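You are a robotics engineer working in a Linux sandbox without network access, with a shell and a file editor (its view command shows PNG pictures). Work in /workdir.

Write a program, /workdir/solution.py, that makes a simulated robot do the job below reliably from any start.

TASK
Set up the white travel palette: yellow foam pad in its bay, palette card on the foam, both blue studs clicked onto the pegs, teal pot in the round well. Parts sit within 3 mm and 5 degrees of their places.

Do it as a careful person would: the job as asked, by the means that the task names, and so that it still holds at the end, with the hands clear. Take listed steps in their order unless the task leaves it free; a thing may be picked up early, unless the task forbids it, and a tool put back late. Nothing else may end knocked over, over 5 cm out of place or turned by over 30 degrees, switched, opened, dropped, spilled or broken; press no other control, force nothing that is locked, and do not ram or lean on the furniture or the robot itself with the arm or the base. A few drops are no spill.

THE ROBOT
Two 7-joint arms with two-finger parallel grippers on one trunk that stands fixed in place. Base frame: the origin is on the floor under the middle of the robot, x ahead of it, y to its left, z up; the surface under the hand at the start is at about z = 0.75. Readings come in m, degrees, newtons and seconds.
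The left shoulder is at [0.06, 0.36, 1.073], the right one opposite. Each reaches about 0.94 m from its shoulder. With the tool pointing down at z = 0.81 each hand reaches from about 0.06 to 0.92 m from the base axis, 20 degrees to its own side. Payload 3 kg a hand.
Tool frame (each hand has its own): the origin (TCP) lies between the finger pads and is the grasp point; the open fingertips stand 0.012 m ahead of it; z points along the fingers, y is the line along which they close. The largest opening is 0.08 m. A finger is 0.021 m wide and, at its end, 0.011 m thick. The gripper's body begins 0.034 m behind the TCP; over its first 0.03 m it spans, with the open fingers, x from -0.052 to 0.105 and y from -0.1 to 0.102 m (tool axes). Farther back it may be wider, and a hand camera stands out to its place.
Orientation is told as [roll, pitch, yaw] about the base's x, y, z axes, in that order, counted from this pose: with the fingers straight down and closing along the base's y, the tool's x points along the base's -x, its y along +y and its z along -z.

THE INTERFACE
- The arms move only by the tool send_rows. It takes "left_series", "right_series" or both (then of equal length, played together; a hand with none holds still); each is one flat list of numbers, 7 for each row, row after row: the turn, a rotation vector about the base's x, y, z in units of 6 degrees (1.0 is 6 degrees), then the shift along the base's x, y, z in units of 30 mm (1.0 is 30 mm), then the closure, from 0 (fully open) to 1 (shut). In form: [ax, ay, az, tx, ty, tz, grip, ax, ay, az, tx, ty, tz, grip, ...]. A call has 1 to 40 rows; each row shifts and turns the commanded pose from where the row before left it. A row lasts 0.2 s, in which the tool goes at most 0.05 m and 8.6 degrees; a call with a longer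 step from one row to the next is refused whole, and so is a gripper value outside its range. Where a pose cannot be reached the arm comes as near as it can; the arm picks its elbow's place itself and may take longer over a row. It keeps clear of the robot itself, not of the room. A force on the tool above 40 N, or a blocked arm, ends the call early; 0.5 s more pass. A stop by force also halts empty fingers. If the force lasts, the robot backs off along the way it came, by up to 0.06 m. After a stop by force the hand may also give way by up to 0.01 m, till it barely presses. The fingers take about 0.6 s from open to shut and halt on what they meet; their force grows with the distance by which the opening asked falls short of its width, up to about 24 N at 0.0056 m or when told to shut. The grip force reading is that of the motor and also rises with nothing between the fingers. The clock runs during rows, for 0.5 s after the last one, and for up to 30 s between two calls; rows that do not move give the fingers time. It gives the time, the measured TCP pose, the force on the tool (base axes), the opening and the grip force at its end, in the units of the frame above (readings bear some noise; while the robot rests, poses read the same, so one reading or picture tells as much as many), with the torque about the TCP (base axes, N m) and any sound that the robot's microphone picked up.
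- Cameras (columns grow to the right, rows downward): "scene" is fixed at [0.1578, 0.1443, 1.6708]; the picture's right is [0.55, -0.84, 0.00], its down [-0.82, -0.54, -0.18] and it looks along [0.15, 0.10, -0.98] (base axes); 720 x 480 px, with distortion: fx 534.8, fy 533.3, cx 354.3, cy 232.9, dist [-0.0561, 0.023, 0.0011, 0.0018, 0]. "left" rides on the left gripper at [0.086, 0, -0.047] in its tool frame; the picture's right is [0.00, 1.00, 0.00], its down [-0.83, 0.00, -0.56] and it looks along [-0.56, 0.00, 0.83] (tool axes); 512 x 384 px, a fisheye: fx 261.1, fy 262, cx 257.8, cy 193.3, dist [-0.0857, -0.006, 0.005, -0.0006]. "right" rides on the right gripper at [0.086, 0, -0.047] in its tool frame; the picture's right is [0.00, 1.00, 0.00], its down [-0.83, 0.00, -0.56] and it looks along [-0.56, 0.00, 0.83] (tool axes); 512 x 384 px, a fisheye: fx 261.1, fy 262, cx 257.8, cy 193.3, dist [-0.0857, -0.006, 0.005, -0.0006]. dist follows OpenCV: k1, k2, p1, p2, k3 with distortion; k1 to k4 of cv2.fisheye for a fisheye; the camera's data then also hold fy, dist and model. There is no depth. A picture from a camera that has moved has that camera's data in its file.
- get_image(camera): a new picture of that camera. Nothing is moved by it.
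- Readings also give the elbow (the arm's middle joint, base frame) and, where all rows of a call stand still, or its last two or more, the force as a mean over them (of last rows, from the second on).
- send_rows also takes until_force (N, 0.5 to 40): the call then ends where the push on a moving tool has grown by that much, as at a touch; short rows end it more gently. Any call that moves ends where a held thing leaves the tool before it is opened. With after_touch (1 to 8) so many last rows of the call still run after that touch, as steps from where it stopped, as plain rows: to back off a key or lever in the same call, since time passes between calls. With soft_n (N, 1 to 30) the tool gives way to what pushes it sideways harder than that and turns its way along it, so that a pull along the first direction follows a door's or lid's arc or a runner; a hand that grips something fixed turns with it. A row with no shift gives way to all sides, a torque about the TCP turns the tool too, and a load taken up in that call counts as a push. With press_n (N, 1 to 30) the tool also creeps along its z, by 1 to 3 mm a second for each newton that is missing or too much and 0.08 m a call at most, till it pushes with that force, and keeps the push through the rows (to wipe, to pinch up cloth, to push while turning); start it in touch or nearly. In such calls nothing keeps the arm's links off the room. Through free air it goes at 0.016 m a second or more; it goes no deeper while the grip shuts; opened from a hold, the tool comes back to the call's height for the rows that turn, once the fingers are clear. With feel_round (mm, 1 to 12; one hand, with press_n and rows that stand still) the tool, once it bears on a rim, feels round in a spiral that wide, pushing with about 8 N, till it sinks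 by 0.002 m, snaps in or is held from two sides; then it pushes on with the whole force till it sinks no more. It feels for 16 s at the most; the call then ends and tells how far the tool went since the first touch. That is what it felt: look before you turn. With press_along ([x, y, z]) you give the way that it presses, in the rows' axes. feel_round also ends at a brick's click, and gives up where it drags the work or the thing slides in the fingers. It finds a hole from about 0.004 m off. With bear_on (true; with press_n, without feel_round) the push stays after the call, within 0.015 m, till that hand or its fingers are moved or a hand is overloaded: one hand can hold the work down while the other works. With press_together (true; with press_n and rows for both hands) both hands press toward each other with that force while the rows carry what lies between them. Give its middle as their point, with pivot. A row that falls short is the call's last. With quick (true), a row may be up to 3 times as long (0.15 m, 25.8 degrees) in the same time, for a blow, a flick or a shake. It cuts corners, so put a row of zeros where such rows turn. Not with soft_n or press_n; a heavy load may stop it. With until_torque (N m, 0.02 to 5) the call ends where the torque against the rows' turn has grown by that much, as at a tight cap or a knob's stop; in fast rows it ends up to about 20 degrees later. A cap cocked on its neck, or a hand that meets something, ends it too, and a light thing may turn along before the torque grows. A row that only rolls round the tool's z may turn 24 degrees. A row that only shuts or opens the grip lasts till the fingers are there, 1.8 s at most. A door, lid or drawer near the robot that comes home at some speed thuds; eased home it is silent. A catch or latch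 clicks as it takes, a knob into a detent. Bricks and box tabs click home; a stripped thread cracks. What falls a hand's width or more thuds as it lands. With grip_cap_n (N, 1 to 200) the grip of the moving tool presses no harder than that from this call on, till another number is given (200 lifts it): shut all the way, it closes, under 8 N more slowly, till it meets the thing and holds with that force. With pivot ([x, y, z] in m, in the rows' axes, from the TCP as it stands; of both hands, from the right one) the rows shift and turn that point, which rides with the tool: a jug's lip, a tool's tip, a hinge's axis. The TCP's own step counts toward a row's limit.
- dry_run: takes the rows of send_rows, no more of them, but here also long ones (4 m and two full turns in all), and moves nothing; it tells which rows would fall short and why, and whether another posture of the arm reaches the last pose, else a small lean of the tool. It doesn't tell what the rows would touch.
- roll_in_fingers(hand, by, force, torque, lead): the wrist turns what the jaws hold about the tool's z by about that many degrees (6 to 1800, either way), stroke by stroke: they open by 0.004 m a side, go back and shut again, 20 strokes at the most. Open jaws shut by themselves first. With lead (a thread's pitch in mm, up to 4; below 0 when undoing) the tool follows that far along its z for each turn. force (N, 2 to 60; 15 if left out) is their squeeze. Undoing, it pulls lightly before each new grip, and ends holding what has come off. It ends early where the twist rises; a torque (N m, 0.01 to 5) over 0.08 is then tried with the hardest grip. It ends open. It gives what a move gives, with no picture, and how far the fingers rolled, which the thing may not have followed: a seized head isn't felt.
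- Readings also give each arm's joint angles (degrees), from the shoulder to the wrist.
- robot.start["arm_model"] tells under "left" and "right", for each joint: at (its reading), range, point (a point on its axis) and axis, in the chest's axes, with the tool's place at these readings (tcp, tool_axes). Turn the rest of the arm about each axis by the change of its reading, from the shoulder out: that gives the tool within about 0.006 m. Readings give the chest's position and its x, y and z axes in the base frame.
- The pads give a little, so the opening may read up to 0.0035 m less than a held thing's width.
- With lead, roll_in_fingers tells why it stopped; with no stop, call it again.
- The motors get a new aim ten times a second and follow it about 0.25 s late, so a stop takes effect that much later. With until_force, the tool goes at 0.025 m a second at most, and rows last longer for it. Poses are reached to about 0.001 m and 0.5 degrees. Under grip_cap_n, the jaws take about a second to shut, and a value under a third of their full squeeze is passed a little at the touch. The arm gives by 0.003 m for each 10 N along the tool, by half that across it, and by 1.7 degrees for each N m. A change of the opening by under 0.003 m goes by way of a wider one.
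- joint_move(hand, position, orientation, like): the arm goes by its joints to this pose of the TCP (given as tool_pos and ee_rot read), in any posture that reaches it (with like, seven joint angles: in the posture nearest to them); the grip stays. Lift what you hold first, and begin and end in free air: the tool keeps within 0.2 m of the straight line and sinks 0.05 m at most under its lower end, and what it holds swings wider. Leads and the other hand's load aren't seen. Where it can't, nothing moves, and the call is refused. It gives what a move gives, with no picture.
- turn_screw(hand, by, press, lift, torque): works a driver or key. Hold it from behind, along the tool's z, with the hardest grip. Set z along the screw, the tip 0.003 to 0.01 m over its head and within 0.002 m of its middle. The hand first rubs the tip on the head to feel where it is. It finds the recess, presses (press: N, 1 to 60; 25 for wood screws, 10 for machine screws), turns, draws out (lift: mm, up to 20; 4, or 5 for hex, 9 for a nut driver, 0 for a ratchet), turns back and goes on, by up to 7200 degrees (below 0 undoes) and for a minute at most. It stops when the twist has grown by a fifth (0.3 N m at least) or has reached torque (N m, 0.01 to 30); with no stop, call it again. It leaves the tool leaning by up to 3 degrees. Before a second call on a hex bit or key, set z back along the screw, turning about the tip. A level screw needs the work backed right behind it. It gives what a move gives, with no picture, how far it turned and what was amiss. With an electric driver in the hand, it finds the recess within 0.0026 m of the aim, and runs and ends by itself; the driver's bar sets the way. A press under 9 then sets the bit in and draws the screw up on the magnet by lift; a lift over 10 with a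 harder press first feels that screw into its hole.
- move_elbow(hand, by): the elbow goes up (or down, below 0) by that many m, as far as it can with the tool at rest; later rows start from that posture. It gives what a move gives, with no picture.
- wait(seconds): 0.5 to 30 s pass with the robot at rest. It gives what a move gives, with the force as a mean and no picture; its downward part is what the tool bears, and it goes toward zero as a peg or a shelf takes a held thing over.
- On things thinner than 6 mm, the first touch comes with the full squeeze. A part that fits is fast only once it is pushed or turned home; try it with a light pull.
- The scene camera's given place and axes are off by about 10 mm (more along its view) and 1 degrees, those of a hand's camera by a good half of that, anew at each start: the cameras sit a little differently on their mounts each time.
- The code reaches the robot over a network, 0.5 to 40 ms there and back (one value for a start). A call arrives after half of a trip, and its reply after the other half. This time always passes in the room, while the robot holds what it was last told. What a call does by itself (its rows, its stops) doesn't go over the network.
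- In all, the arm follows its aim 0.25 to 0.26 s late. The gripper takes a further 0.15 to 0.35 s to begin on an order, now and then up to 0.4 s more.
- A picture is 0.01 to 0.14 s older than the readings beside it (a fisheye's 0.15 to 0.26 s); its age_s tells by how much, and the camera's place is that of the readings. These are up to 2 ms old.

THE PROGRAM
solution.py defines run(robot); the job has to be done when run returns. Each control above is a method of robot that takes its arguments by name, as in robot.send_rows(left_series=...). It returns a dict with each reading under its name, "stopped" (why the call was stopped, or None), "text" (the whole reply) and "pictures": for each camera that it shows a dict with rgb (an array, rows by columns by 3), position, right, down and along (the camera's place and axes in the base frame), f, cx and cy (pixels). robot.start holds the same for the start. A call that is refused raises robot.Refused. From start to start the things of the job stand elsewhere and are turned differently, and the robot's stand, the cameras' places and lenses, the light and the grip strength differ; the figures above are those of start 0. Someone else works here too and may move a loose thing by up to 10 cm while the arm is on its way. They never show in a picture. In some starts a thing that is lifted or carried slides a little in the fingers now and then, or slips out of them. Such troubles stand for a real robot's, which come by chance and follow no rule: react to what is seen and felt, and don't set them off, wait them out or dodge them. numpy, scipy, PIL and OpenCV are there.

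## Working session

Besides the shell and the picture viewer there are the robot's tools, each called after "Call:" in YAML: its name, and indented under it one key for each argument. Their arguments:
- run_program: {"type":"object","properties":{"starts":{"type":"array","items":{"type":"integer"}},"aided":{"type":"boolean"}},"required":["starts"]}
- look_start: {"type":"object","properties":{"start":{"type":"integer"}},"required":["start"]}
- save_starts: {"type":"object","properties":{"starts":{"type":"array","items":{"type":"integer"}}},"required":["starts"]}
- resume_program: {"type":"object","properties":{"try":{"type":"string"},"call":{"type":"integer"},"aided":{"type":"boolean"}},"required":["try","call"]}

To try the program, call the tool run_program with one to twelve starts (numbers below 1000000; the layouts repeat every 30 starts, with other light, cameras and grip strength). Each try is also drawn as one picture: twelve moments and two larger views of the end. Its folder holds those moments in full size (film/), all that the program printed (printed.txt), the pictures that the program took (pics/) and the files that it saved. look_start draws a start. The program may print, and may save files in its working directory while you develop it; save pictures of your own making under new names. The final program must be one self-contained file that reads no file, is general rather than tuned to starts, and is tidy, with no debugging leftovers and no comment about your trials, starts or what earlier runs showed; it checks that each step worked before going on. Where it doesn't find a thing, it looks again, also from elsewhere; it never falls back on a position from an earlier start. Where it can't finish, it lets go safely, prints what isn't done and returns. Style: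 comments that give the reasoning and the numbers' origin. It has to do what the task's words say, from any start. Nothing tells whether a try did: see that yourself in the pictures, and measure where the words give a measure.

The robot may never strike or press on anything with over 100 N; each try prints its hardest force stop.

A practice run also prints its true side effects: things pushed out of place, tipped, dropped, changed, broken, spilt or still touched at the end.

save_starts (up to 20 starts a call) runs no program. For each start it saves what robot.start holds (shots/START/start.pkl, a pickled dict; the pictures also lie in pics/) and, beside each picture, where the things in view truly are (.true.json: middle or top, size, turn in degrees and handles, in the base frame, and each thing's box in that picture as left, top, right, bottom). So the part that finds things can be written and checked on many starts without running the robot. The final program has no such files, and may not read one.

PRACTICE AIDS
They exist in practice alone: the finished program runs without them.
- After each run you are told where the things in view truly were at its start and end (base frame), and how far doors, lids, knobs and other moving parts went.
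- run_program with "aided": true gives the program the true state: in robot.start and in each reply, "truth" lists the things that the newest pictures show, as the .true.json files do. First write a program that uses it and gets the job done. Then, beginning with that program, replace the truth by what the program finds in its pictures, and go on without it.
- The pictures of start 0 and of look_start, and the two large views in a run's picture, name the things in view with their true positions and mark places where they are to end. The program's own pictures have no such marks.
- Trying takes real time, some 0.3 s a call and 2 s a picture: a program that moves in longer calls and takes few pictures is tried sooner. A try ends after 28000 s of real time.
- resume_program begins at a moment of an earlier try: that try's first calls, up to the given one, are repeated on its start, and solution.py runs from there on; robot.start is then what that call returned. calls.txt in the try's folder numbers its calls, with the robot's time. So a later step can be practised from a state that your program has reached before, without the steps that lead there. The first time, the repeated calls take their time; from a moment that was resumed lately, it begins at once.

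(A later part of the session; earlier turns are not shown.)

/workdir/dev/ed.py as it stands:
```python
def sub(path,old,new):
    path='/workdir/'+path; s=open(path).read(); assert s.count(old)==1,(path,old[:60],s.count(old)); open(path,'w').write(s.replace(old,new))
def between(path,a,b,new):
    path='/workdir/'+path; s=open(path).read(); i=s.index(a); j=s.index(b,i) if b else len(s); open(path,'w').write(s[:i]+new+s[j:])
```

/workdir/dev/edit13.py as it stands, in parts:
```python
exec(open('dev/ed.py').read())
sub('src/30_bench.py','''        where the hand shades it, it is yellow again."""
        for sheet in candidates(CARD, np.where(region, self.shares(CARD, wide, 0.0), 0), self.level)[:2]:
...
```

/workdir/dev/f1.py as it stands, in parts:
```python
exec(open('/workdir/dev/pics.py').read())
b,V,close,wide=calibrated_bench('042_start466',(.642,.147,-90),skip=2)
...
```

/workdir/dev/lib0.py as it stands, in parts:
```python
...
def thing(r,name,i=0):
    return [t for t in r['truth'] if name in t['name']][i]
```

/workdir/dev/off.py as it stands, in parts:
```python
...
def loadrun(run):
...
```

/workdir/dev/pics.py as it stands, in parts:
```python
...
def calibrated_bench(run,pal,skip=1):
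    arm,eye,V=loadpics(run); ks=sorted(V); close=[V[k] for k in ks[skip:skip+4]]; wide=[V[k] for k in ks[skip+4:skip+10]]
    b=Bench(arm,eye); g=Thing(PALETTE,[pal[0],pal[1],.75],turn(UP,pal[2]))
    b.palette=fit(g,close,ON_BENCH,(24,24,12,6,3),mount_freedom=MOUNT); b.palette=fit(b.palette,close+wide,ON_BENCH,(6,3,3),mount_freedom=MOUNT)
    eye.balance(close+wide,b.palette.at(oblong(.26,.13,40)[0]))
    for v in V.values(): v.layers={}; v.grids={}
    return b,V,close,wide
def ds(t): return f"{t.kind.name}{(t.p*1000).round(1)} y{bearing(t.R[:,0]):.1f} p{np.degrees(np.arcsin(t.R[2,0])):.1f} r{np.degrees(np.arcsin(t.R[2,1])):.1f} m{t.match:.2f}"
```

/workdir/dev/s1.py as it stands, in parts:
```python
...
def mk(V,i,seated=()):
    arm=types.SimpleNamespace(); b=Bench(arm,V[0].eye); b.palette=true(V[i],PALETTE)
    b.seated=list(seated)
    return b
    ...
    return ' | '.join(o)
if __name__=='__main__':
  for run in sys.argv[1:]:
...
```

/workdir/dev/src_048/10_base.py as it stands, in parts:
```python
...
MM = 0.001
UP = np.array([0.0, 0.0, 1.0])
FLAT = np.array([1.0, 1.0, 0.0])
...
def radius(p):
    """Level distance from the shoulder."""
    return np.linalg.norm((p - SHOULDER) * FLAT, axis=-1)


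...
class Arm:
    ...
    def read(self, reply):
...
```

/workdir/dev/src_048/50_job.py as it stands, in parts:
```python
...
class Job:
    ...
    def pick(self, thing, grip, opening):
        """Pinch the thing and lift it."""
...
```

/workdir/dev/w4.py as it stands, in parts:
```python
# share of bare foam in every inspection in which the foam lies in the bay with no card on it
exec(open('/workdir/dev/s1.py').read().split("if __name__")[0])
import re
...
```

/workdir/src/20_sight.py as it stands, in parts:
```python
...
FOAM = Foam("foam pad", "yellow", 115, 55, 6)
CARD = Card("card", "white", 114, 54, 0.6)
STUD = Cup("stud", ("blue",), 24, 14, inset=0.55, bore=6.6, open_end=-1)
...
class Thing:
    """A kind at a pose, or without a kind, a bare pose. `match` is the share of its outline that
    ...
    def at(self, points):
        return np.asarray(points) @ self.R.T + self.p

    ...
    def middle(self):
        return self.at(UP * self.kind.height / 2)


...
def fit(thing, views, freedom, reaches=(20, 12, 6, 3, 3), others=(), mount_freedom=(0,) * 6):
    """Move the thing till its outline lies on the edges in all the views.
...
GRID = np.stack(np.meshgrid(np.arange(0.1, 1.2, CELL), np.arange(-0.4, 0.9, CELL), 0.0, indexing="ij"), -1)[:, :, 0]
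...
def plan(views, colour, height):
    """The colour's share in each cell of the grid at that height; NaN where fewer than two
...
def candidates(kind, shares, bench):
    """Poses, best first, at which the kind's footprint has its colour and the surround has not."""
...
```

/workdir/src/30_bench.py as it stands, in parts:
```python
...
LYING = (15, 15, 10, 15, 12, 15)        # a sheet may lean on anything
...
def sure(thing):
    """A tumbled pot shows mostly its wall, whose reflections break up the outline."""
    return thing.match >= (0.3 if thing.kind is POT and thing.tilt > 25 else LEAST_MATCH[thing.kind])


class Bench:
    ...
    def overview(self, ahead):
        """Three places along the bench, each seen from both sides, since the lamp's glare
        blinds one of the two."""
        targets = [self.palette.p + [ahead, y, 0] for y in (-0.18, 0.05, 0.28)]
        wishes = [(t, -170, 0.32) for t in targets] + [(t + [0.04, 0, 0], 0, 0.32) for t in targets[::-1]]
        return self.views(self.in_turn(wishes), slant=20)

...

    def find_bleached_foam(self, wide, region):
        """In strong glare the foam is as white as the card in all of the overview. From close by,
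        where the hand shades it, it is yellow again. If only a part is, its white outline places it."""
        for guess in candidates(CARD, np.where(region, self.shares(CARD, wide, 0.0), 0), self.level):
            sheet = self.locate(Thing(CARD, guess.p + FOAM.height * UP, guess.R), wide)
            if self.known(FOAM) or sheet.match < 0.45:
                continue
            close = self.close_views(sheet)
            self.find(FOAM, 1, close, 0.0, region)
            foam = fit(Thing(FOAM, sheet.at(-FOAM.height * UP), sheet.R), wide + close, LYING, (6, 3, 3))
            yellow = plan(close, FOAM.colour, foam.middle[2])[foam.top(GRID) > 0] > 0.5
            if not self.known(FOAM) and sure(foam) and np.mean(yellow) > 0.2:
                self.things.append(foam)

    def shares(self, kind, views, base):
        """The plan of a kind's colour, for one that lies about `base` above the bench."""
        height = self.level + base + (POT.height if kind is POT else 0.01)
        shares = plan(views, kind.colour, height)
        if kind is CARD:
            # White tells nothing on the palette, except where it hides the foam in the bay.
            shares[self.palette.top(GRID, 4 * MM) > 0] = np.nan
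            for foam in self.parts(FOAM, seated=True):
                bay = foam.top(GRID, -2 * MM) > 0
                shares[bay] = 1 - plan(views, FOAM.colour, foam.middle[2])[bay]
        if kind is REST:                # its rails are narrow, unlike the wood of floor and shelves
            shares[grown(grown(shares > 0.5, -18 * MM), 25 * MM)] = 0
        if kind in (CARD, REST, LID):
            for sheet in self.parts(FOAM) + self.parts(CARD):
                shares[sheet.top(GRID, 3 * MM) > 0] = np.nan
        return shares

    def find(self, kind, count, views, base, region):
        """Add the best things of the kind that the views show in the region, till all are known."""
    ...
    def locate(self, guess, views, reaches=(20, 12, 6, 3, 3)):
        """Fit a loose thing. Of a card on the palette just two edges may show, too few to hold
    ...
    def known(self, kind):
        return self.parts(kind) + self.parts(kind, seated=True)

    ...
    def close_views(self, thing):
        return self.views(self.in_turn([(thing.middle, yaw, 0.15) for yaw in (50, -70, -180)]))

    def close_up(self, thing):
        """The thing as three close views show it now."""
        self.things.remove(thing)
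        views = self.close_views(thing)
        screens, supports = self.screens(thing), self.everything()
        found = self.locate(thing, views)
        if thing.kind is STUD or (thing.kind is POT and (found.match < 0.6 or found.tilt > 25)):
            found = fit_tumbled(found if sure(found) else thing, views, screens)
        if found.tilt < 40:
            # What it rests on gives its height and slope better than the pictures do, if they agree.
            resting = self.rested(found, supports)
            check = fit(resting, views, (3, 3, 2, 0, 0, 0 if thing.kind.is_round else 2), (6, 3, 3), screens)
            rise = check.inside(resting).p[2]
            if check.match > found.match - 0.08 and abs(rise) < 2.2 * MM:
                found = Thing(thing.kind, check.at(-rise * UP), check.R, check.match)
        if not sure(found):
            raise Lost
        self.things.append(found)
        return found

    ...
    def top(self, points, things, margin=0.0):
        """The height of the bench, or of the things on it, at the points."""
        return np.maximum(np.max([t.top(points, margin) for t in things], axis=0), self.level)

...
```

View /workdir/dev/v.png

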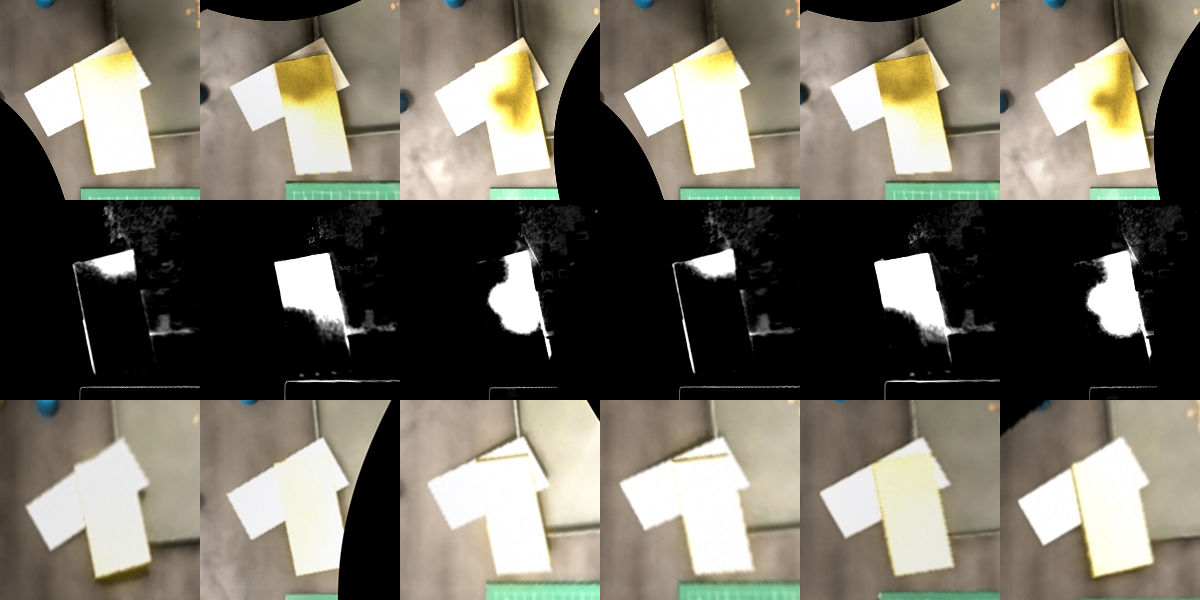

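```bash
cd /workdir; cat > dev/edit14.py <<'EOF'
exec(open('dev/ed.py').read())
between('src/30_bench.py','    def find_bleached_foam(self, wide, region):','    def shares(self, kind, views, base):','''    def find_bleached_foam(self, wide, region):
        """In strong glare the foam is as white as the card in all of the overview. From close by,
        where the hand shades it, it is yellow again. If only a patch is, the foam is the white
        sheet that holds all of that patch; a card under it holds just a part."""
        foams, seen = [], []
        for guess in candidates(CARD, np.where(region, self.shares(CARD, wide, 0.0), 0), self.level):
            sheet = self.locate(Thing(CARD, guess.p + FOAM.height * UP, guess.R), wide)
            if sheet.match > 0.45:
                close = self.close_views(sheet)
                self.find(FOAM, 1, close, 0.0, region)
                if self.known(FOAM):
                    return
                foams.append(fit(Thing(FOAM, sheet.at(-FOAM.height * UP), sheet.R), wide + close, LYING, (6, 3, 3)))
                seen += close

        def held(foam):                 # a patch under a fifth of the foam, or 200 cells, counts for less
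            yellow = plan(seen, FOAM.colour, foam.middle[2]) > 0.5
            return np.sum(yellow[foam.top(GRID, 5 * MM) > 0]) / max(np.sum(yellow[foam.top(GRID, 0.03) > 0]), 200)

        self.things += sorted((t for t in foams if sure(t) and held(t) > 0.85), key=held)[-1:]

''')
sub('src/30_bench.py','''        found = self.locate(thing, views)
        if thing.kind is STUD or''','''        found = self.locate(thing, views)
        if thing.kind is FOAM and not sure(found):          # in glare, the shadow's edge misleads a wide search
            found = self.locate(thing, views, (6, 3, 3))
        if thing.kind is STUD or''')
EOF
cat dev/ed.py; python3 dev/edit14.py; sed -n '/def find_bleached_foam/,/height = self.level + base/p' src/30_bench.py; dev/lg.sh 049_start663 774 1020 | grep -E 'advance|pictures|foam pad\[|Lost' | cut -c1-140 | head -30
```

```text
def sub(path,old,new):
    path='/workdir/'+path; s=open(path).read(); assert s.count(old)==1,(path,old[:60],s.count(old)); open(path,'w').write(s.replace(old,new))
def between(path,a,b,new):
    path='/workdir/'+path; s=open(path).read(); i=s.index(a); j=s.index(b,i) if b else len(s); open(path,'w').write(s[:i]+new+s[j:])
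    def find_bleached_foam(self, wide, region):
        """In strong glare the foam is as white as the card in all of the overview. From close by,
        where the hand shades it, it is yellow again. If only a patch is, the foam is the white
        sheet that holds all of that patch; a card under it holds just a part."""
        foams, seen = [], []
        for guess in candidates(CARD, np.where(region, self.shares(CARD, wide, 0.0), 0), self.level):
            sheet = self.locate(Thing(CARD, guess.p + FOAM.height * UP, guess.R), wide)
            if sheet.match > 0.45:
                close = self.close_views(sheet)
                self.find(FOAM, 1, close, 0.0, region)
                if self.known(FOAM):
                    return
                foams.append(fit(Thing(FOAM, sheet.at(-FOAM.height * UP), sheet.R), wide + close, LYING, (6, 3, 3)))
                seen += close

        def held(foam):                 # a patch under a fifth of the foam, or 200 cells, counts for less
            yellow = plan(seen, FOAM.colour, foam.middle[2]) > 0.5
            return np.sum(yellow[foam.top(GRID, 5 * MM) > 0]) / max(np.sum(yellow[foam.top(GRID, 0.03) > 0]), 200)

        self.things += sorted((t for t in foams if sure(t) and held(t) > 0.85), key=held)[-1:]

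    def shares(self, kind, views, base):
        """The plan of a kind's colour, for one that lies about `base` above the bench."""
        height = self.level + base + (POT.height if kind is POT else 0.01)
[774.4] pictures 147 .. 149
[774.4] foam pad[846.4 202.3 753.1] y29.0 p7.0 r-1.9 m0.95 ERR[-25.9 26.2 -8. ] 18.0
[774.4] advance foam pad in its bay
[796.0] pictures 150 .. 152
[796.0] close_up -> foam pad[846.6 202.2 753.2] y28.9 p6.9 r-2.0 m0.96 ERR[-25.7 26.1 -7.8] 17.9
[812.6] fit foam pad[847.5 203.1 753.3] y29.1 p6.9 r-2.1 m0.67 ERR[-24.9 27. -7.7] 18.1
[812.6] pinch foam pad[846.6 202.2 753.2] y28.9 p6.9 r-2.0 m0.96 ERR[-25.7 26.1 -7.8] 17.9 tool[813.5 184.5 763.7] yaw 29 lean 2.0 st 0.688 
[812.6] reach_down foam pad[846.6 202.2 753.2] y28.9 p6.9 r-2.0 m0.96 ERR[-25.7 26.1 -7.8] 17.9 tool[813.5 184.5 763.7] yaw 29 lean 2.0 st 0
[824.5] fit foam pad[846.4 202. 768.7] y29.0 p7.7 r-3.0 m0.47 ERR[-27. 28.9 -4.3] 17.0
[824.5] hover foam pad[647.9 130.1 758.1] y-85.2 m0.00 ERR[-225.1 -42.9 -14.9] -7.2
[830.4] fit foam pad[646.2 138.3 790.4] y-84.9 p6.7 r0.2 m0.25 ERR[-155.8 53.7 38.4] 16.1
[861.1] pictures 156 .. 158
[861.1] advance foam pad in its bay
[873.2] pictures 159 .. 161
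[873.2] !! Lost in close_up 
[886.5] pictures 162 .. 164
[908.9] pictures 165 .. 170
[926.1] pictures 171 .. 173
[926.1] foam pad[802.3 85. 752.3] y168.6 p-1.7 r-0.0 m1.00 ERR[0.3 -0. 0.3] -0.4
[926.1] advance foam pad in its bay
[949.0] pictures 174 .. 176
[949.0] close_up -> foam pad[802.3 85. 752. ] y168.6 p-1.9 r-0.0 m1.00 ERR[0.2 0.1 0. ] -0.4
[960.2] fit foam pad[803.1 85. 752. ] y168.5 p-1.9 r-0.0 m1.00 ERR[1. 0. 0.] -0.5
[960.2] pinch foam pad[802.3 85. 752. ] y168.6 p-1.9 r-0.0 m1.00 ERR[0.2 0.1 0. ] -0.4 tool[766.6 92.3 764.3] yaw -11 lean 1.9 st 0.668 67.0
[960.2] reach_down foam pad[802.3 85. 752. ] y168.6 p-1.9 r-0.0 m1.00 ERR[0.2 0.1 0. ] -0.4 tool[766.6 92.3 764.3] yaw -11 lean 1.9 st 0.668
[969.8] fit foam pad[802. 84.9 771.1] y168.6 p-1.4 r-0.1 m0.96 ERR[-1.1 -0.1 0.1] 0.6
[969.8] hover foam pad[647.9 130.1 758.1] y94.8 m0.00 ERR[-155.1 45.1 -12.9] 16.8
[974.9] fit foam pad[646. 140.9 790.9] y95.7 p0.8 r-0.3 m0.86 ERR[-0.1 0.9 0.9] -0.3
[997.7] pictures 180 .. 182
[997.7] fit foam pad[648.4 130. 759.1] y-84.4 p-0.5 r0.1 m0.65 ERR[0.4 1. 0.1] 0.6
```

```bash
cd /workdir; cat > dev/w2.py <<'EOF'
exec(open('/workdir/dev/pics.py').read())
exec(open('/workdir/dev/s1.py').read().split("if __name__")[0].split('\n',1)[1])
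import inspect
src=open('/workdir/src/30_bench.py').read().replace("        self.things += sorted((t for t in foams","        for t in foams: print('      ',ds(t),'held %.2f'%held(t))\n        self.things += sorted((t for t in foams").replace("                self.find(FOAM, 1, close, 0.0, region)\n","")
exec(src)
def test(name,b,wide,closes):
    b.things=[]; print(name)
    b.close_views=lambda t:min(closes,key=lambda c:np.linalg.norm((np.mean([v.place for v in c],axis=0)-t.p)*FLAT))
    b.find_bleached_foam(wide,(radius(GRID)<.92)&(GRID[...,0]<b.palette.p[0]+.38)&(GRID[...,0]>b.palette.p[0]-.1)); print('   =>',*[ds(t) for t in b.things])
    for t in b.things:
        c=b.close_views(t); print('      close_up',ds(b.locate(t,c)),'|',ds(b.locate(t,c,(6,3,3))))
b,V,close,wide=calibrated_bench('048_start1072',(.631,.12,-79),skip=2)
ks=sorted(V); pick=lambda a,c:[V[k] for k in ks[a-1:c]]
for n,W in (('w1',wide),('w3',pick(37,42))): test(n,b,W,[pick(13,15),pick(43,45)])
for run,k,n in (('049_start663',12,1),('049_start663',27,1),('049_start663',171,1),('040_start393',12,1),('042_start423',12,1),('045_start621',12,2)):
    V=loadrun(run); test(run,mk(V,k-8),V[k-6:k],[V[k+3*i:k+3*i+3] for i in range(n)])
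EOF
python3 dev/w2.py
```

```text
w1
       foam pad[732.8 388.1 757. ] y96.4 p4.5 r15.7 m0.85 held 0.17
       foam pad[690.2 315.  758.4] y154.1 p0.0 r-17.6 m0.90 held 0.84
       foam pad[702.4 421.5 749.1] y8.7 p-1.5 r12.1 m0.40 held 0.04
       foam pad[732.8 388.1 757. ] y96.4 p4.5 r15.7 m0.85 held 0.17
   =>
w3
       foam pad[690.2 315.  758.5] y154.1 p0.1 r-17.6 m0.89 held 0.84
       foam pad[732.7 388.1 757. ] y96.4 p4.5 r15.6 m0.83 held 0.17
   =>
049_start663
       foam pad[846.6 202.2 753.1] y29.0 p7.0 r-1.8 m0.92 held 0.73
       foam pad[872.1 176.2 761.3] y101.2 p0.1 r-7.3 m0.84 held 0.96
   => foam pad[872.1 176.2 761.3] y101.2 p0.1 r-7.3 m0.84
      close_up foam pad[871.7 176.  767.1] y100.7 p-4.7 r-10.0 m0.45 | foam pad[872.1 176.2 761.6] y101.3 p0.0 r-7.3 m0.93
049_start663
       foam pad[846.4 202.2 752.8] y29.0 p7.0 r-2.0 m0.95 held 0.73
       foam pad[872.1 176.1 761.1] y101.1 p-0.0 r-7.2 m0.80 held 0.94
   => foam pad[872.1 176.1 761.1] y101.1 p-0.0 r-7.2 m0.80
      close_up foam pad[871.9 175.4 767.1] y101.0 p-3.3 r-13.7 m0.42 | foam pad[872.1 176.2 761.2] y101.2 p-0.1 r-7.1 m0.95
049_start663
       foam pad[802.4  85.  752. ] y168.6 p-1.7 r0.3 m1.00 held 0.94
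       foam pad[753.4  94.9 750.7] y168.6 p-1.8 r0.1 m0.44 held 0.68
       foam pad[835.9  78.2 751.4] y168.5 p-0.1 r1.4 m0.58 held 0.77
   => foam pad[802.4  85.  752. ] y168.6 p-1.7 r0.3 m1.00
      close_up foam pad[802.3  85.  752.4] y168.6 p-1.7 r-0.1 m1.00 | foam pad[802.3  85.  752.3] y168.6 p-1.7 r-0.1 m1.00
040_start393
       foam pad[846.4 202.1 752.7] y28.9 p7.3 r-1.7 m0.94 held 0.71
       foam pad[872.  176.4 760.9] y101.3 p-0.1 r-7.8 m0.83 held 0.92
   => foam pad[872.  176.4 760.9] y101.3 p-0.1 r-7.8 m0.83
      close_up foam pad[871.9 176.4 761. ] y101.3 p-0.2 r-8.0 m0.90 | foam pad[871.9 176.4 761. ] y101.3 p-0.1 r-8.0 m0.91
042_start423
       foam pad[846.2 202.3 752.8] y29.0 p7.0 r-1.9 m0.85 held 0.69
       foam pad[871.9 176.3 760.7] y101.2 p-0.0 r-7.2 m0.84 held 0.90
   => foam pad[871.9 176.3 760.7] y101.2 p-0.0 r-7.2 m0.84
      close_up foam pad[871.8 176.5 761. ] y101.2 p-0.3 r-7.4 m0.94 | foam pad[871.8 176.5 761. ] y101.2 p-0.2 r-7.4 m0.94
045_start621
       foam pad[795.6 374.9 751.9] y3.5 p6.7 r-0.3 m0.98 held 0.00
       foam pad[641.9 298.7 762.9] y157.2 p6.1 r-14.7 m0.95 held 0.77
       foam pad[641.9 298.7 762.9] y157.1 p6.1 r-14.7 m0.95 held 0.77
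   =>
```

```bash
cd /workdir && ls && ls src dev && wc -l src/*.py
```

```text
__pycache__
dev
pics
runs
shots
solution.py
src
start0
dev:
a1.py
a2.py
a3.py
a4.py
a5.py
a6.py
a7.py
a8.py
a9.py
across.py
build.sh
c1.py
cal4.npy
cardgrips.py
cardhand.py
cardstat.py
chk.py
d1.py
d2.py
d3.py
d4.py
d5.py
d6.py
d7.py
drops.txt
e1.py
e2.py
e3.py
e4.py
e5.py
e6.py
e7.py
ed.py
edit1.py
edit10.py
edit11.py
edit12.py
edit13.py
edit14.py
edit2.py
edit3.py
edit4.py
edit5.py
edit6.py
edit7.py
edit8.py
edit9.py
ev.sh
f1.py
foamstat.py
geo0.py
h1.py
h10.py
h11.py
h12.py
h13.py
h14.py
h15.py
h2.py
h3.py
h4.py
h5.py
h6.py
h7.py
h8.py
h9.py
inhand.py
judge.py
lg.sh
lib0.py
lib1.py
lock
log.py
m0.png
m1.png
m2.png
m3.png
m4.png
mont.py
off.py
p1.py
p2.py
p3.py
p4.py
p5.py
p6.py
p7.py
p8.py
p9.py
palbias.py
pegs.py
pics.py
q1.py
q2.py
q3.py
r1.py
r2.py
r3.py
r4.py
r5.py
r6.py
r7.py
r8.py
rolled.py
s1.py
s2.py
s3.py
s4.py
s5.py
sheet.py
shoves.py
slides.py
smoke.py
solution_041.py
solution_048.py
src_016
src_019
src_026
src_027
src_029
src_030
src_031
src_033
src_037
src_041
src_044
src_048
strip.py
survey.py
t1.py
t2.py
t3.py
t4.py
t5.py
t6.py
tilts.py
u1.py
u2.py
u3.py
u4.py
u5.py
v.png
w1.py
w2.py
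w3.py
w4.py
x1.py
x10.py
x11.py
x2.py
x3.py
x4.py
x5.py
x6.py
x9.py
y1.py
y2.py
y3.py

src:
10_base.py
20_sight.py
30_bench.py
40_grip.py
50_job.py
  265 src/10_base.py
  520 src/20_sight.py
  445 src/30_bench.py
  186 src/40_grip.py
  394 src/50_job.py
 1810 total
```

```bash
cd /workdir && diff -r dev/src_048 src; cat dev/w2.py
```

```text
diff -r dev/src_048/20_sight.py src/20_sight.py
476a477,482
> def stands_out(lightness, seen):
>     """Exposure varies, so this asks whether a cell is much lighter than the bench within 6 cm."""
>     lit = np.where(seen, cv2.blur(lightness, (3, 3)), np.float32(99))
>     return ramp(lightness - cv2.morphologyEx(lit, cv2.MORPH_OPEN, np.ones((49, 49))), 0.3, 0.8)
> 
> 
486,489c492,493
<         if colour == "white":
<             # Exposure varies, so white means much lighter than the bench within 6 cm.
<             lit = np.where(seen, cv2.blur(share, (3, 3)), np.float32(99))
<             share = ramp(share - cv2.morphologyEx(lit, cv2.MORPH_OPEN, np.ones((49, 49))), 0.3, 0.8)
---
>         if colour == "white":           # in green too: in their weakest channel, coloured things are very dark
>             share = np.minimum(stands_out(share, seen), stands_out(sample(view.layer("light"), pixels), seen))
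diff -r dev/src_048/30_bench.py src/30_bench.py
188,191c188,205
<         where the hand shades it, it is yellow again."""
<         for sheet in candidates(CARD, np.where(region, self.shares(CARD, wide, 0.0), 0), self.level)[:2]:
<             if not self.known(FOAM):
<                 self.find(FOAM, 1, self.close_views(sheet), 0.0, region)
---
>         where the hand shades it, it is yellow again. If only a patch is, the foam is the white
>         sheet that holds all of that patch; a card under it holds just a part."""
>         foams, seen = [], []
>         for guess in candidates(CARD, np.where(region, self.shares(CARD, wide, 0.0), 0), self.level):
>             sheet = self.locate(Thing(CARD, guess.p + FOAM.height * UP, guess.R), wide)
>             if sheet.match > 0.45:
>                 close = self.close_views(sheet)
>                 self.find(FOAM, 1, close, 0.0, region)
>                 if self.known(FOAM):
>                     return
>                 foams.append(fit(Thing(FOAM, sheet.at(-FOAM.height * UP), sheet.R), wide + close, LYING, (6, 3, 3)))
>                 seen += close
> 
>         def held(foam):                 # a patch under a fifth of the foam, or 200 cells, counts for less
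>             yellow = plan(seen, FOAM.colour, foam.middle[2]) > 0.5
>             return np.sum(yellow[foam.top(GRID, 5 * MM) > 0]) / max(np.sum(yellow[foam.top(GRID, 0.03) > 0]), 200)
> 
>         self.things += sorted((t for t in foams if sure(t) and held(t) > 0.85), key=held)[-1:]
316c330
<                 return was or (yellow > 0.5 and self.sits(seat, views, 0.5) and self.is_home(seat))
---
>                 return was or (yellow > 0.3 and self.sits(seat, views, 0.5) and self.is_home(seat))
366a381,382
>         if thing.kind is FOAM and not sure(found):          # in glare, the shadow's edge misleads a wide search
>             found = self.locate(thing, views, (6, 3, 3))
exec(open('/workdir/dev/pics.py').read())
exec(open('/workdir/dev/s1.py').read().split("if __name__")[0].split('\n',1)[1])
import inspect
src=open('/workdir/src/30_bench.py').read().replace("        self.things += sorted((t for t in foams","        for t in foams: print('      ',ds(t),'held %.2f'%held(t))\n        self.things += sorted((t for t in foams").replace("                self.find(FOAM, 1, close, 0.0, region)\n","")
exec(src)
def test(name,b,wide,closes):
    b.things=[]; print(name)
    b.close_views=lambda t:min(closes,key=lambda c:np.linalg.norm((np.mean([v.place for v in c],axis=0)-t.p)*FLAT))
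    b.find_bleached_foam(wide,(radius(GRID)<.92)&(GRID[...,0]<b.palette.p[0]+.38)&(GRID[...,0]>b.palette.p[0]-.1)); print('   =>',*[ds(t) for t in b.things])
    for t in b.things:
        c=b.close_views(t); print('      close_up',ds(b.locate(t,c)),'|',ds(b.locate(t,c,(6,3,3))))
b,V,close,wide=calibrated_bench('048_start1072',(.631,.12,-79),skip=2)
ks=sorted(V); pick=lambda a,c:[V[k] for k in ks[a-1:c]]
for n,W in (('w1',wide),('w3',pick(37,42))): test(n,b,W,[pick(13,15),pick(43,45)])
for run,k,n in (('049_start663',12,1),('049_start663',27,1),('049_start663',171,1),('040_start393',12,1),('042_start423',12,1),('045_start621',12,2)):
    V=loadrun(run); test(run,mk(V,k-8),V[k-6:k],[V[k+3*i:k+3*i+3] for i in range(n)])
```

```bash
cd /workdir && cat src/10_base.py
```

```text
"""Set up the travel palette: foam pad, card, both studs and the pot, in that order.

The left arm does all of it, guided by its own camera. The seats leave about 1 mm of play, far
less than the cameras' given places are good for, so the camera is first calibrated on the
palette's outline and the bench's height is felt. Things are then found by colour and placed
exactly by fitting their outlines to several pictures at once.

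Each round looks at the next part from close by, pinches it where the fingers have room, sees how
it sits in them, carries it low and seats it. Then the palette is looked at and felt, and only
what is found seated counts as done. So a slip, a drop or a shoved thing just means another round.

Lengths are in m and angles in degrees, unless marked; poses are in the robot's base frame.
"""
from itertools import islice, product

import cv2
import numpy as np
from scipy.ndimage import gaussian_filter1d
from scipy.optimize import least_squares
from scipy.spatial import ConvexHull
from scipy.spatial.transform import Rotation as Rot

MM = 0.001
UP = np.array([0.0, 0.0, 1.0])
FLAT = np.array([1.0, 1.0, 0.0])
DOWN = np.diag([-1.0, 1.0, -1.0])       # tool axes at roll = pitch = yaw = 0

# The robot, from its description.
BENCH = 0.75                            # nominal height of the bench top
SHOULDER = np.array([0.06, 0.36, 1.073])
TIP = 12 * MM                           # fingertips ahead of the TCP
FINGER = 21 * MM                        # a finger's width
OPEN = 80 * MM
EYE = np.array([0.086, 0.0, -0.047])    # hand camera in the tool frame
EYE_AXES = np.array([[0, 1, 0], [-0.827, 0, -0.562], [-0.562, 0, 0.827]]).T
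# By the arm model the elbow is straight at a stretch (see below) of 0.719 m and fully bent at
# 0.213 m. To come nearer still, down to 0.18 m, the arm swings it aside toward the trunk.
BENT, SWUNG = 0.216, 0.185
CRUISE = BENCH + 0.092                  # TCP height at which the tips clear all in the work area


# ---------------------------------------------------------------- geometry

def unit(v):
    return v / np.maximum(np.linalg.norm(v, axis=-1, keepdims=True), 1e-12)


def turn(axis, degrees):
    return Rot.from_rotvec(np.radians(degrees) * np.asarray(axis, float)).as_matrix()


def along(degrees):
    return np.array([np.cos(np.radians(degrees)), np.sin(np.radians(degrees)), 0.0])


def bearing(v):
    return np.degrees(np.arctan2(v[1], v[0]))


def wrap(degrees, period=360.0):
    return (degrees + period / 2) % period - period / 2


def radius(p):
    """Level distance from the shoulder."""
    return np.linalg.norm((p - SHOULDER) * FLAT, axis=-1)


def slope(v):
    """Angle between a direction and the vertical."""
    return np.degrees(np.arccos(np.clip(abs(v[2]), 0, 1)))


def upright(yaw):
    """Tool axes with the fingers straight down; the camera looks toward `yaw`."""
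    return turn(UP, yaw) @ DOWN


def leaning(p, R, degrees):
    """R tipped so that the fingers point away from the shoulder, which adds reach at p."""
    return turn(np.cross(unit((p - SHOULDER) * FLAT), UP), degrees) @ R


def yaw_and_lean(p, R):
    """Split tool axes into a yaw and a lean (rotation vector).

    The last joint reads yaw minus the arm's bearing and runs from -209 to 119 degrees,
    so the yaw is unwrapped about the middle of that range."""
    axis = np.cross(UP, -R[:, 2])
    lean = unit(axis) * np.arctan2(np.linalg.norm(axis), -R[2, 2])
    yaw = bearing((Rot.from_rotvec(-lean).as_matrix() @ R @ DOWN)[:, 0])
    middle = bearing(p - SHOULDER) - 45
    return middle + wrap(yaw - middle), lean


def stretch(p, R):
    """Distance from the shoulder to the wrist, which by the arm model lies 0.21 m behind
    the TCP and 0.088 m off the tool's axis."""
    w = p - 0.2104 * R[:, 2] - SHOULDER
    axial = w @ R[:, 2]
    return np.hypot(axial, np.linalg.norm(w - axial * R[:, 2]) - 0.088)


def twist(p, R):
    """About what the last joint reads at this pose."""
    return yaw_and_lean(p, R)[0] - bearing(p - SHOULDER)


def reachable(p, R, near=BENT, far=0.706):
    return near < stretch(p, R) < far and -200 < twist(p, R) < 110


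def held_off(p, R, least):
    """The pose, shifted away from the shoulder if its stretch is less than that."""
    for _ in range(3):
        p = p + max(least - stretch(p, R), 0) * unit((p - SHOULDER) * FLAT)
    return p, R


# ---------------------------------------------------------------- the arm

class Arm:
    """The left arm. Rows count from the commanded pose, which is tracked here as the aim."""

    def __init__(self, robot):
        self.robot = robot
        self.closure = 0.0
        self.held = None                # the part in the fingers, in the tool frame
        self.popped = False             # a stud was heard to come off its peg
        self.snapped = False            # one was heard to click on, and none to come off since
        self.read(robot.start)
        self.aim_p, self.aim_R = self.p, self.R

    def read(self, reply):
        self.p = np.array(reply["left_tool_pos"])
        self.R = Rot.from_euler("xyz", reply["left_ee_rot"], degrees=True).as_matrix() @ DOWN
        self.width = reply["left_grip_width"]
        self.swing = reply["left_joint angles"][2]      # of the elbow, out of the arm's upright plane
        self.stopped = reply["stopped"]
        heard = str(reply.get("heard"))
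        self.popped |= "pop" in heard
        self.snapped = "pop" not in heard and (self.snapped or "snap" in heard)

    def play(self, poses, **options):
        """Run through absolute poses, one row each. False if the robot stopped on the way."""
        for first in range(0, len(poses), 40):
            rows, lag = [], self.aim_p - self.p
            for p, R in poses[first:first + 40]:
                rotation = Rot.from_matrix(R @ self.aim_R.T).as_rotvec(degrees=True)
                rows += [*rotation / 6, *(p - self.aim_p) / 0.03, self.closure]
                self.aim_p, self.aim_R = p, R
            reply = self.robot.send_rows(left_series=[float(v) for v in rows], **options)
            self.read(reply)
            fell_short = "out of reach" in reply["text"] or np.linalg.norm(self.aim_p - self.p) > 12 * MM
            if self.stopped or fell_short:
                # After a stop or a row out of reach the robot aims at where the tool got.
                self.aim_p, self.aim_R = self.p + lag * FLAT * (np.linalg.norm(lag) < 3 * MM), self.R
                return False
        return True

    def path(self, p, R, step, start=None):
        """Poses to the goal, eased in and out. They curve round the shoulder, where a straight
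        line could leave the arm's reach, and turn the way the last joint allows."""
        ends = []
        for q, axes in (start or (self.aim_p, self.aim_R), (p, R)):
            yaw, lean = yaw_and_lean(q, axes)
            polar = radius(q), bearing(q - SHOULDER), q[2] - SHOULDER[2]
            ends.append(np.r_[polar, yaw, lean, min(stretch(q, axes), BENT)])
        change = ends[1] - ends[0]
        length = np.linalg.norm(change[:3] * [1, np.radians(max(ends[0][0], ends[1][0])), 1])
        angle = abs(change[3]) + np.degrees(np.linalg.norm(change[4:7]))
        # A row may turn 8.6 degrees. The first and the last row are half steps.
        steps = np.r_[0.5, np.ones(int(max(length / step, angle / 8.3))), 0.5] if length + angle * MM > 2 * MM else [1]
        states = ends[0] + np.outer(np.cumsum(steps) / np.sum(steps), change)
        return [held_off(SHOULDER + r * along(around) + z * UP, Rot.from_rotvec(lean).as_matrix() @ upright(yaw), least)
                for r, around, z, yaw, *lean, least in states]

    def move(self, p, R=None, step=0.04, **options):
        return self.play(self.path(p, self.aim_R if R is None else R, step), **options)

    def route(self, stops, step):
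        """Poses from the present aim through all the stops."""
        poses = [(self.aim_p, self.aim_R)]
        for stop in stops:
            poses += self.path(*stop, step, start=poses[-1])
        return poses[1:]

    def travel(self, p, R, height=CRUISE, step=0.04, via=()):
        """Up to a safe height, across and down. Rising bends the elbow further, so near the shoulder
        the way goes outward as well. A second of still rows follows: the arm is 0.25 s late and
        sways on by up to 1 mm, and a picture is as much as 0.26 s older than the pose read with it."""
        stops = [held_off(q * FLAT + height * UP, axes, BENT)
                 for q, axes in [(self.aim_p, self.aim_R), *via, (p, R)] if q[2] < height]
        poses = self.route(stops + [(p, R)], step)
        return self.play(poses + 5 * poses[-1:])

    def rise(self, height, step=0.04):
        least = min(stretch(self.aim_p, self.aim_R), BENT)
        return self.move(*held_off(self.aim_p + height * UP, self.aim_R, least), step)

    def reset_elbow(self):
        """An elbow that has swung aside stays there, and then meets the trunk. In free air,
        a move by the joints sets it upright again."""
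        if abs(self.swing) > 60:
            around = bearing(self.p - SHOULDER)
            p = SHOULDER + 0.42 * along(around) - 0.1 * UP
            self.travel(p, self.aim_R)
            self.read(self.robot.joint_move(hand="left", position=p.tolist(), orientation=[0.0, 0.0, around - 45],
                                            like=[-around, -10.0, 0.0, 150.0, 0.0, 45.0, -45.0]))
            self.aim_p, self.aim_R = self.p, self.R

    def settle(self, p, R, within=0.5 * MM):
        """Correct the pose by the readings; False if something is in the way. Even the least
        move scatters by 0.5 mm, so this takes several goes, and the demand eases with each."""
        for attempt in range(12):
            miss = p - self.p
            askew = Rot.from_matrix(R @ self.R.T).as_rotvec()
            ease = 1 + attempt / 15
            if np.linalg.norm(miss * [1, 1, 0.6]) < within * ease and np.linalg.norm(askew) < np.radians(0.3) * ease:
                break
            righted = Rot.from_rotvec(0.8 * askew).as_matrix() @ self.aim_R
            if not self.move(self.aim_p + 0.75 * miss, righted, until_force=4):
                return False
        return np.linalg.norm(p - self.p) < 2 * MM

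    def touch(self, shift, force=3.0, step=2 * MM):
        """Shift slowly till something pushes back with that force; True if it did."""
        count = int(np.ceil(np.linalg.norm(shift) / step))
        poses = [(self.aim_p + shift * k / count, self.aim_R) for k in range(1, count + 1)]
        return not self.play(poses, until_force=force)

    def jaws(self, width, **options):
        """False if a tip caught on something and tripped the force stop."""
        self.closure = float(np.clip(1 - width / OPEN, 0, 1))
        return self.play([(self.aim_p, self.aim_R)] * 2, **options)


def park_right_arm(robot):
    """One arm does the job; the other waits in front of its own shoulder, out of the way."""
    shift = np.array([0.38, -0.46, 1.05]) - robot.start["right_tool_pos"]
    count = int(np.linalg.norm(shift) / 0.04) + 1
    robot.send_rows(right_series=[0.0, 0.0, 0.0, *map(float, shift / count / 0.03), 0.0] * count)


def viewpoint(target, yaw, distance, slant=23.0):
    """A tool pose from which the camera sees the target from about that distance, looking
    toward `yaw` at `slant` from the vertical. Where that is out of reach, the tool leans,
    shifts or rises as little as will do. None if nothing does."""
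    outward = unit((target - SHOULDER) * FLAT)
    wish = target + distance * (np.cos(np.radians(slant)) * UP - np.sin(np.radians(slant)) * along(yaw))
    options = [(abs(lean) / 12 + abs(shift) / 0.02 + rise / 0.02, lean, shift, rise)
               for lean in (0, 10, 20, 30, -10, -20)
               for shift in (0, -0.02, -0.04, -0.06, -0.09, -0.12, -0.16, 0.02, 0.04, 0.07, 0.1)
               for rise in (0, 0.02, 0.05, 0.09)]
    for _, lean, shift, rise in sorted(options):
        R = leaning(target, upright(yaw), lean)
        eye = wish + shift * outward + rise * UP
        p = eye - R @ EYE
        x, y, z = (target - eye) @ R @ EYE_AXES
        # The picture's top edge is 44 degrees off its axis, the fingers begin 17 below it.
        in_sight = -21 < np.degrees(np.arctan2(y, z)) < 6 and abs(np.degrees(np.arctan2(x, z))) < 30
        if in_sight and p[2] > CRUISE - 0.02 + abs(lean) * 0.0008 and reachable(p, R, 0.235, 0.70):
            return p, R
    return None
```

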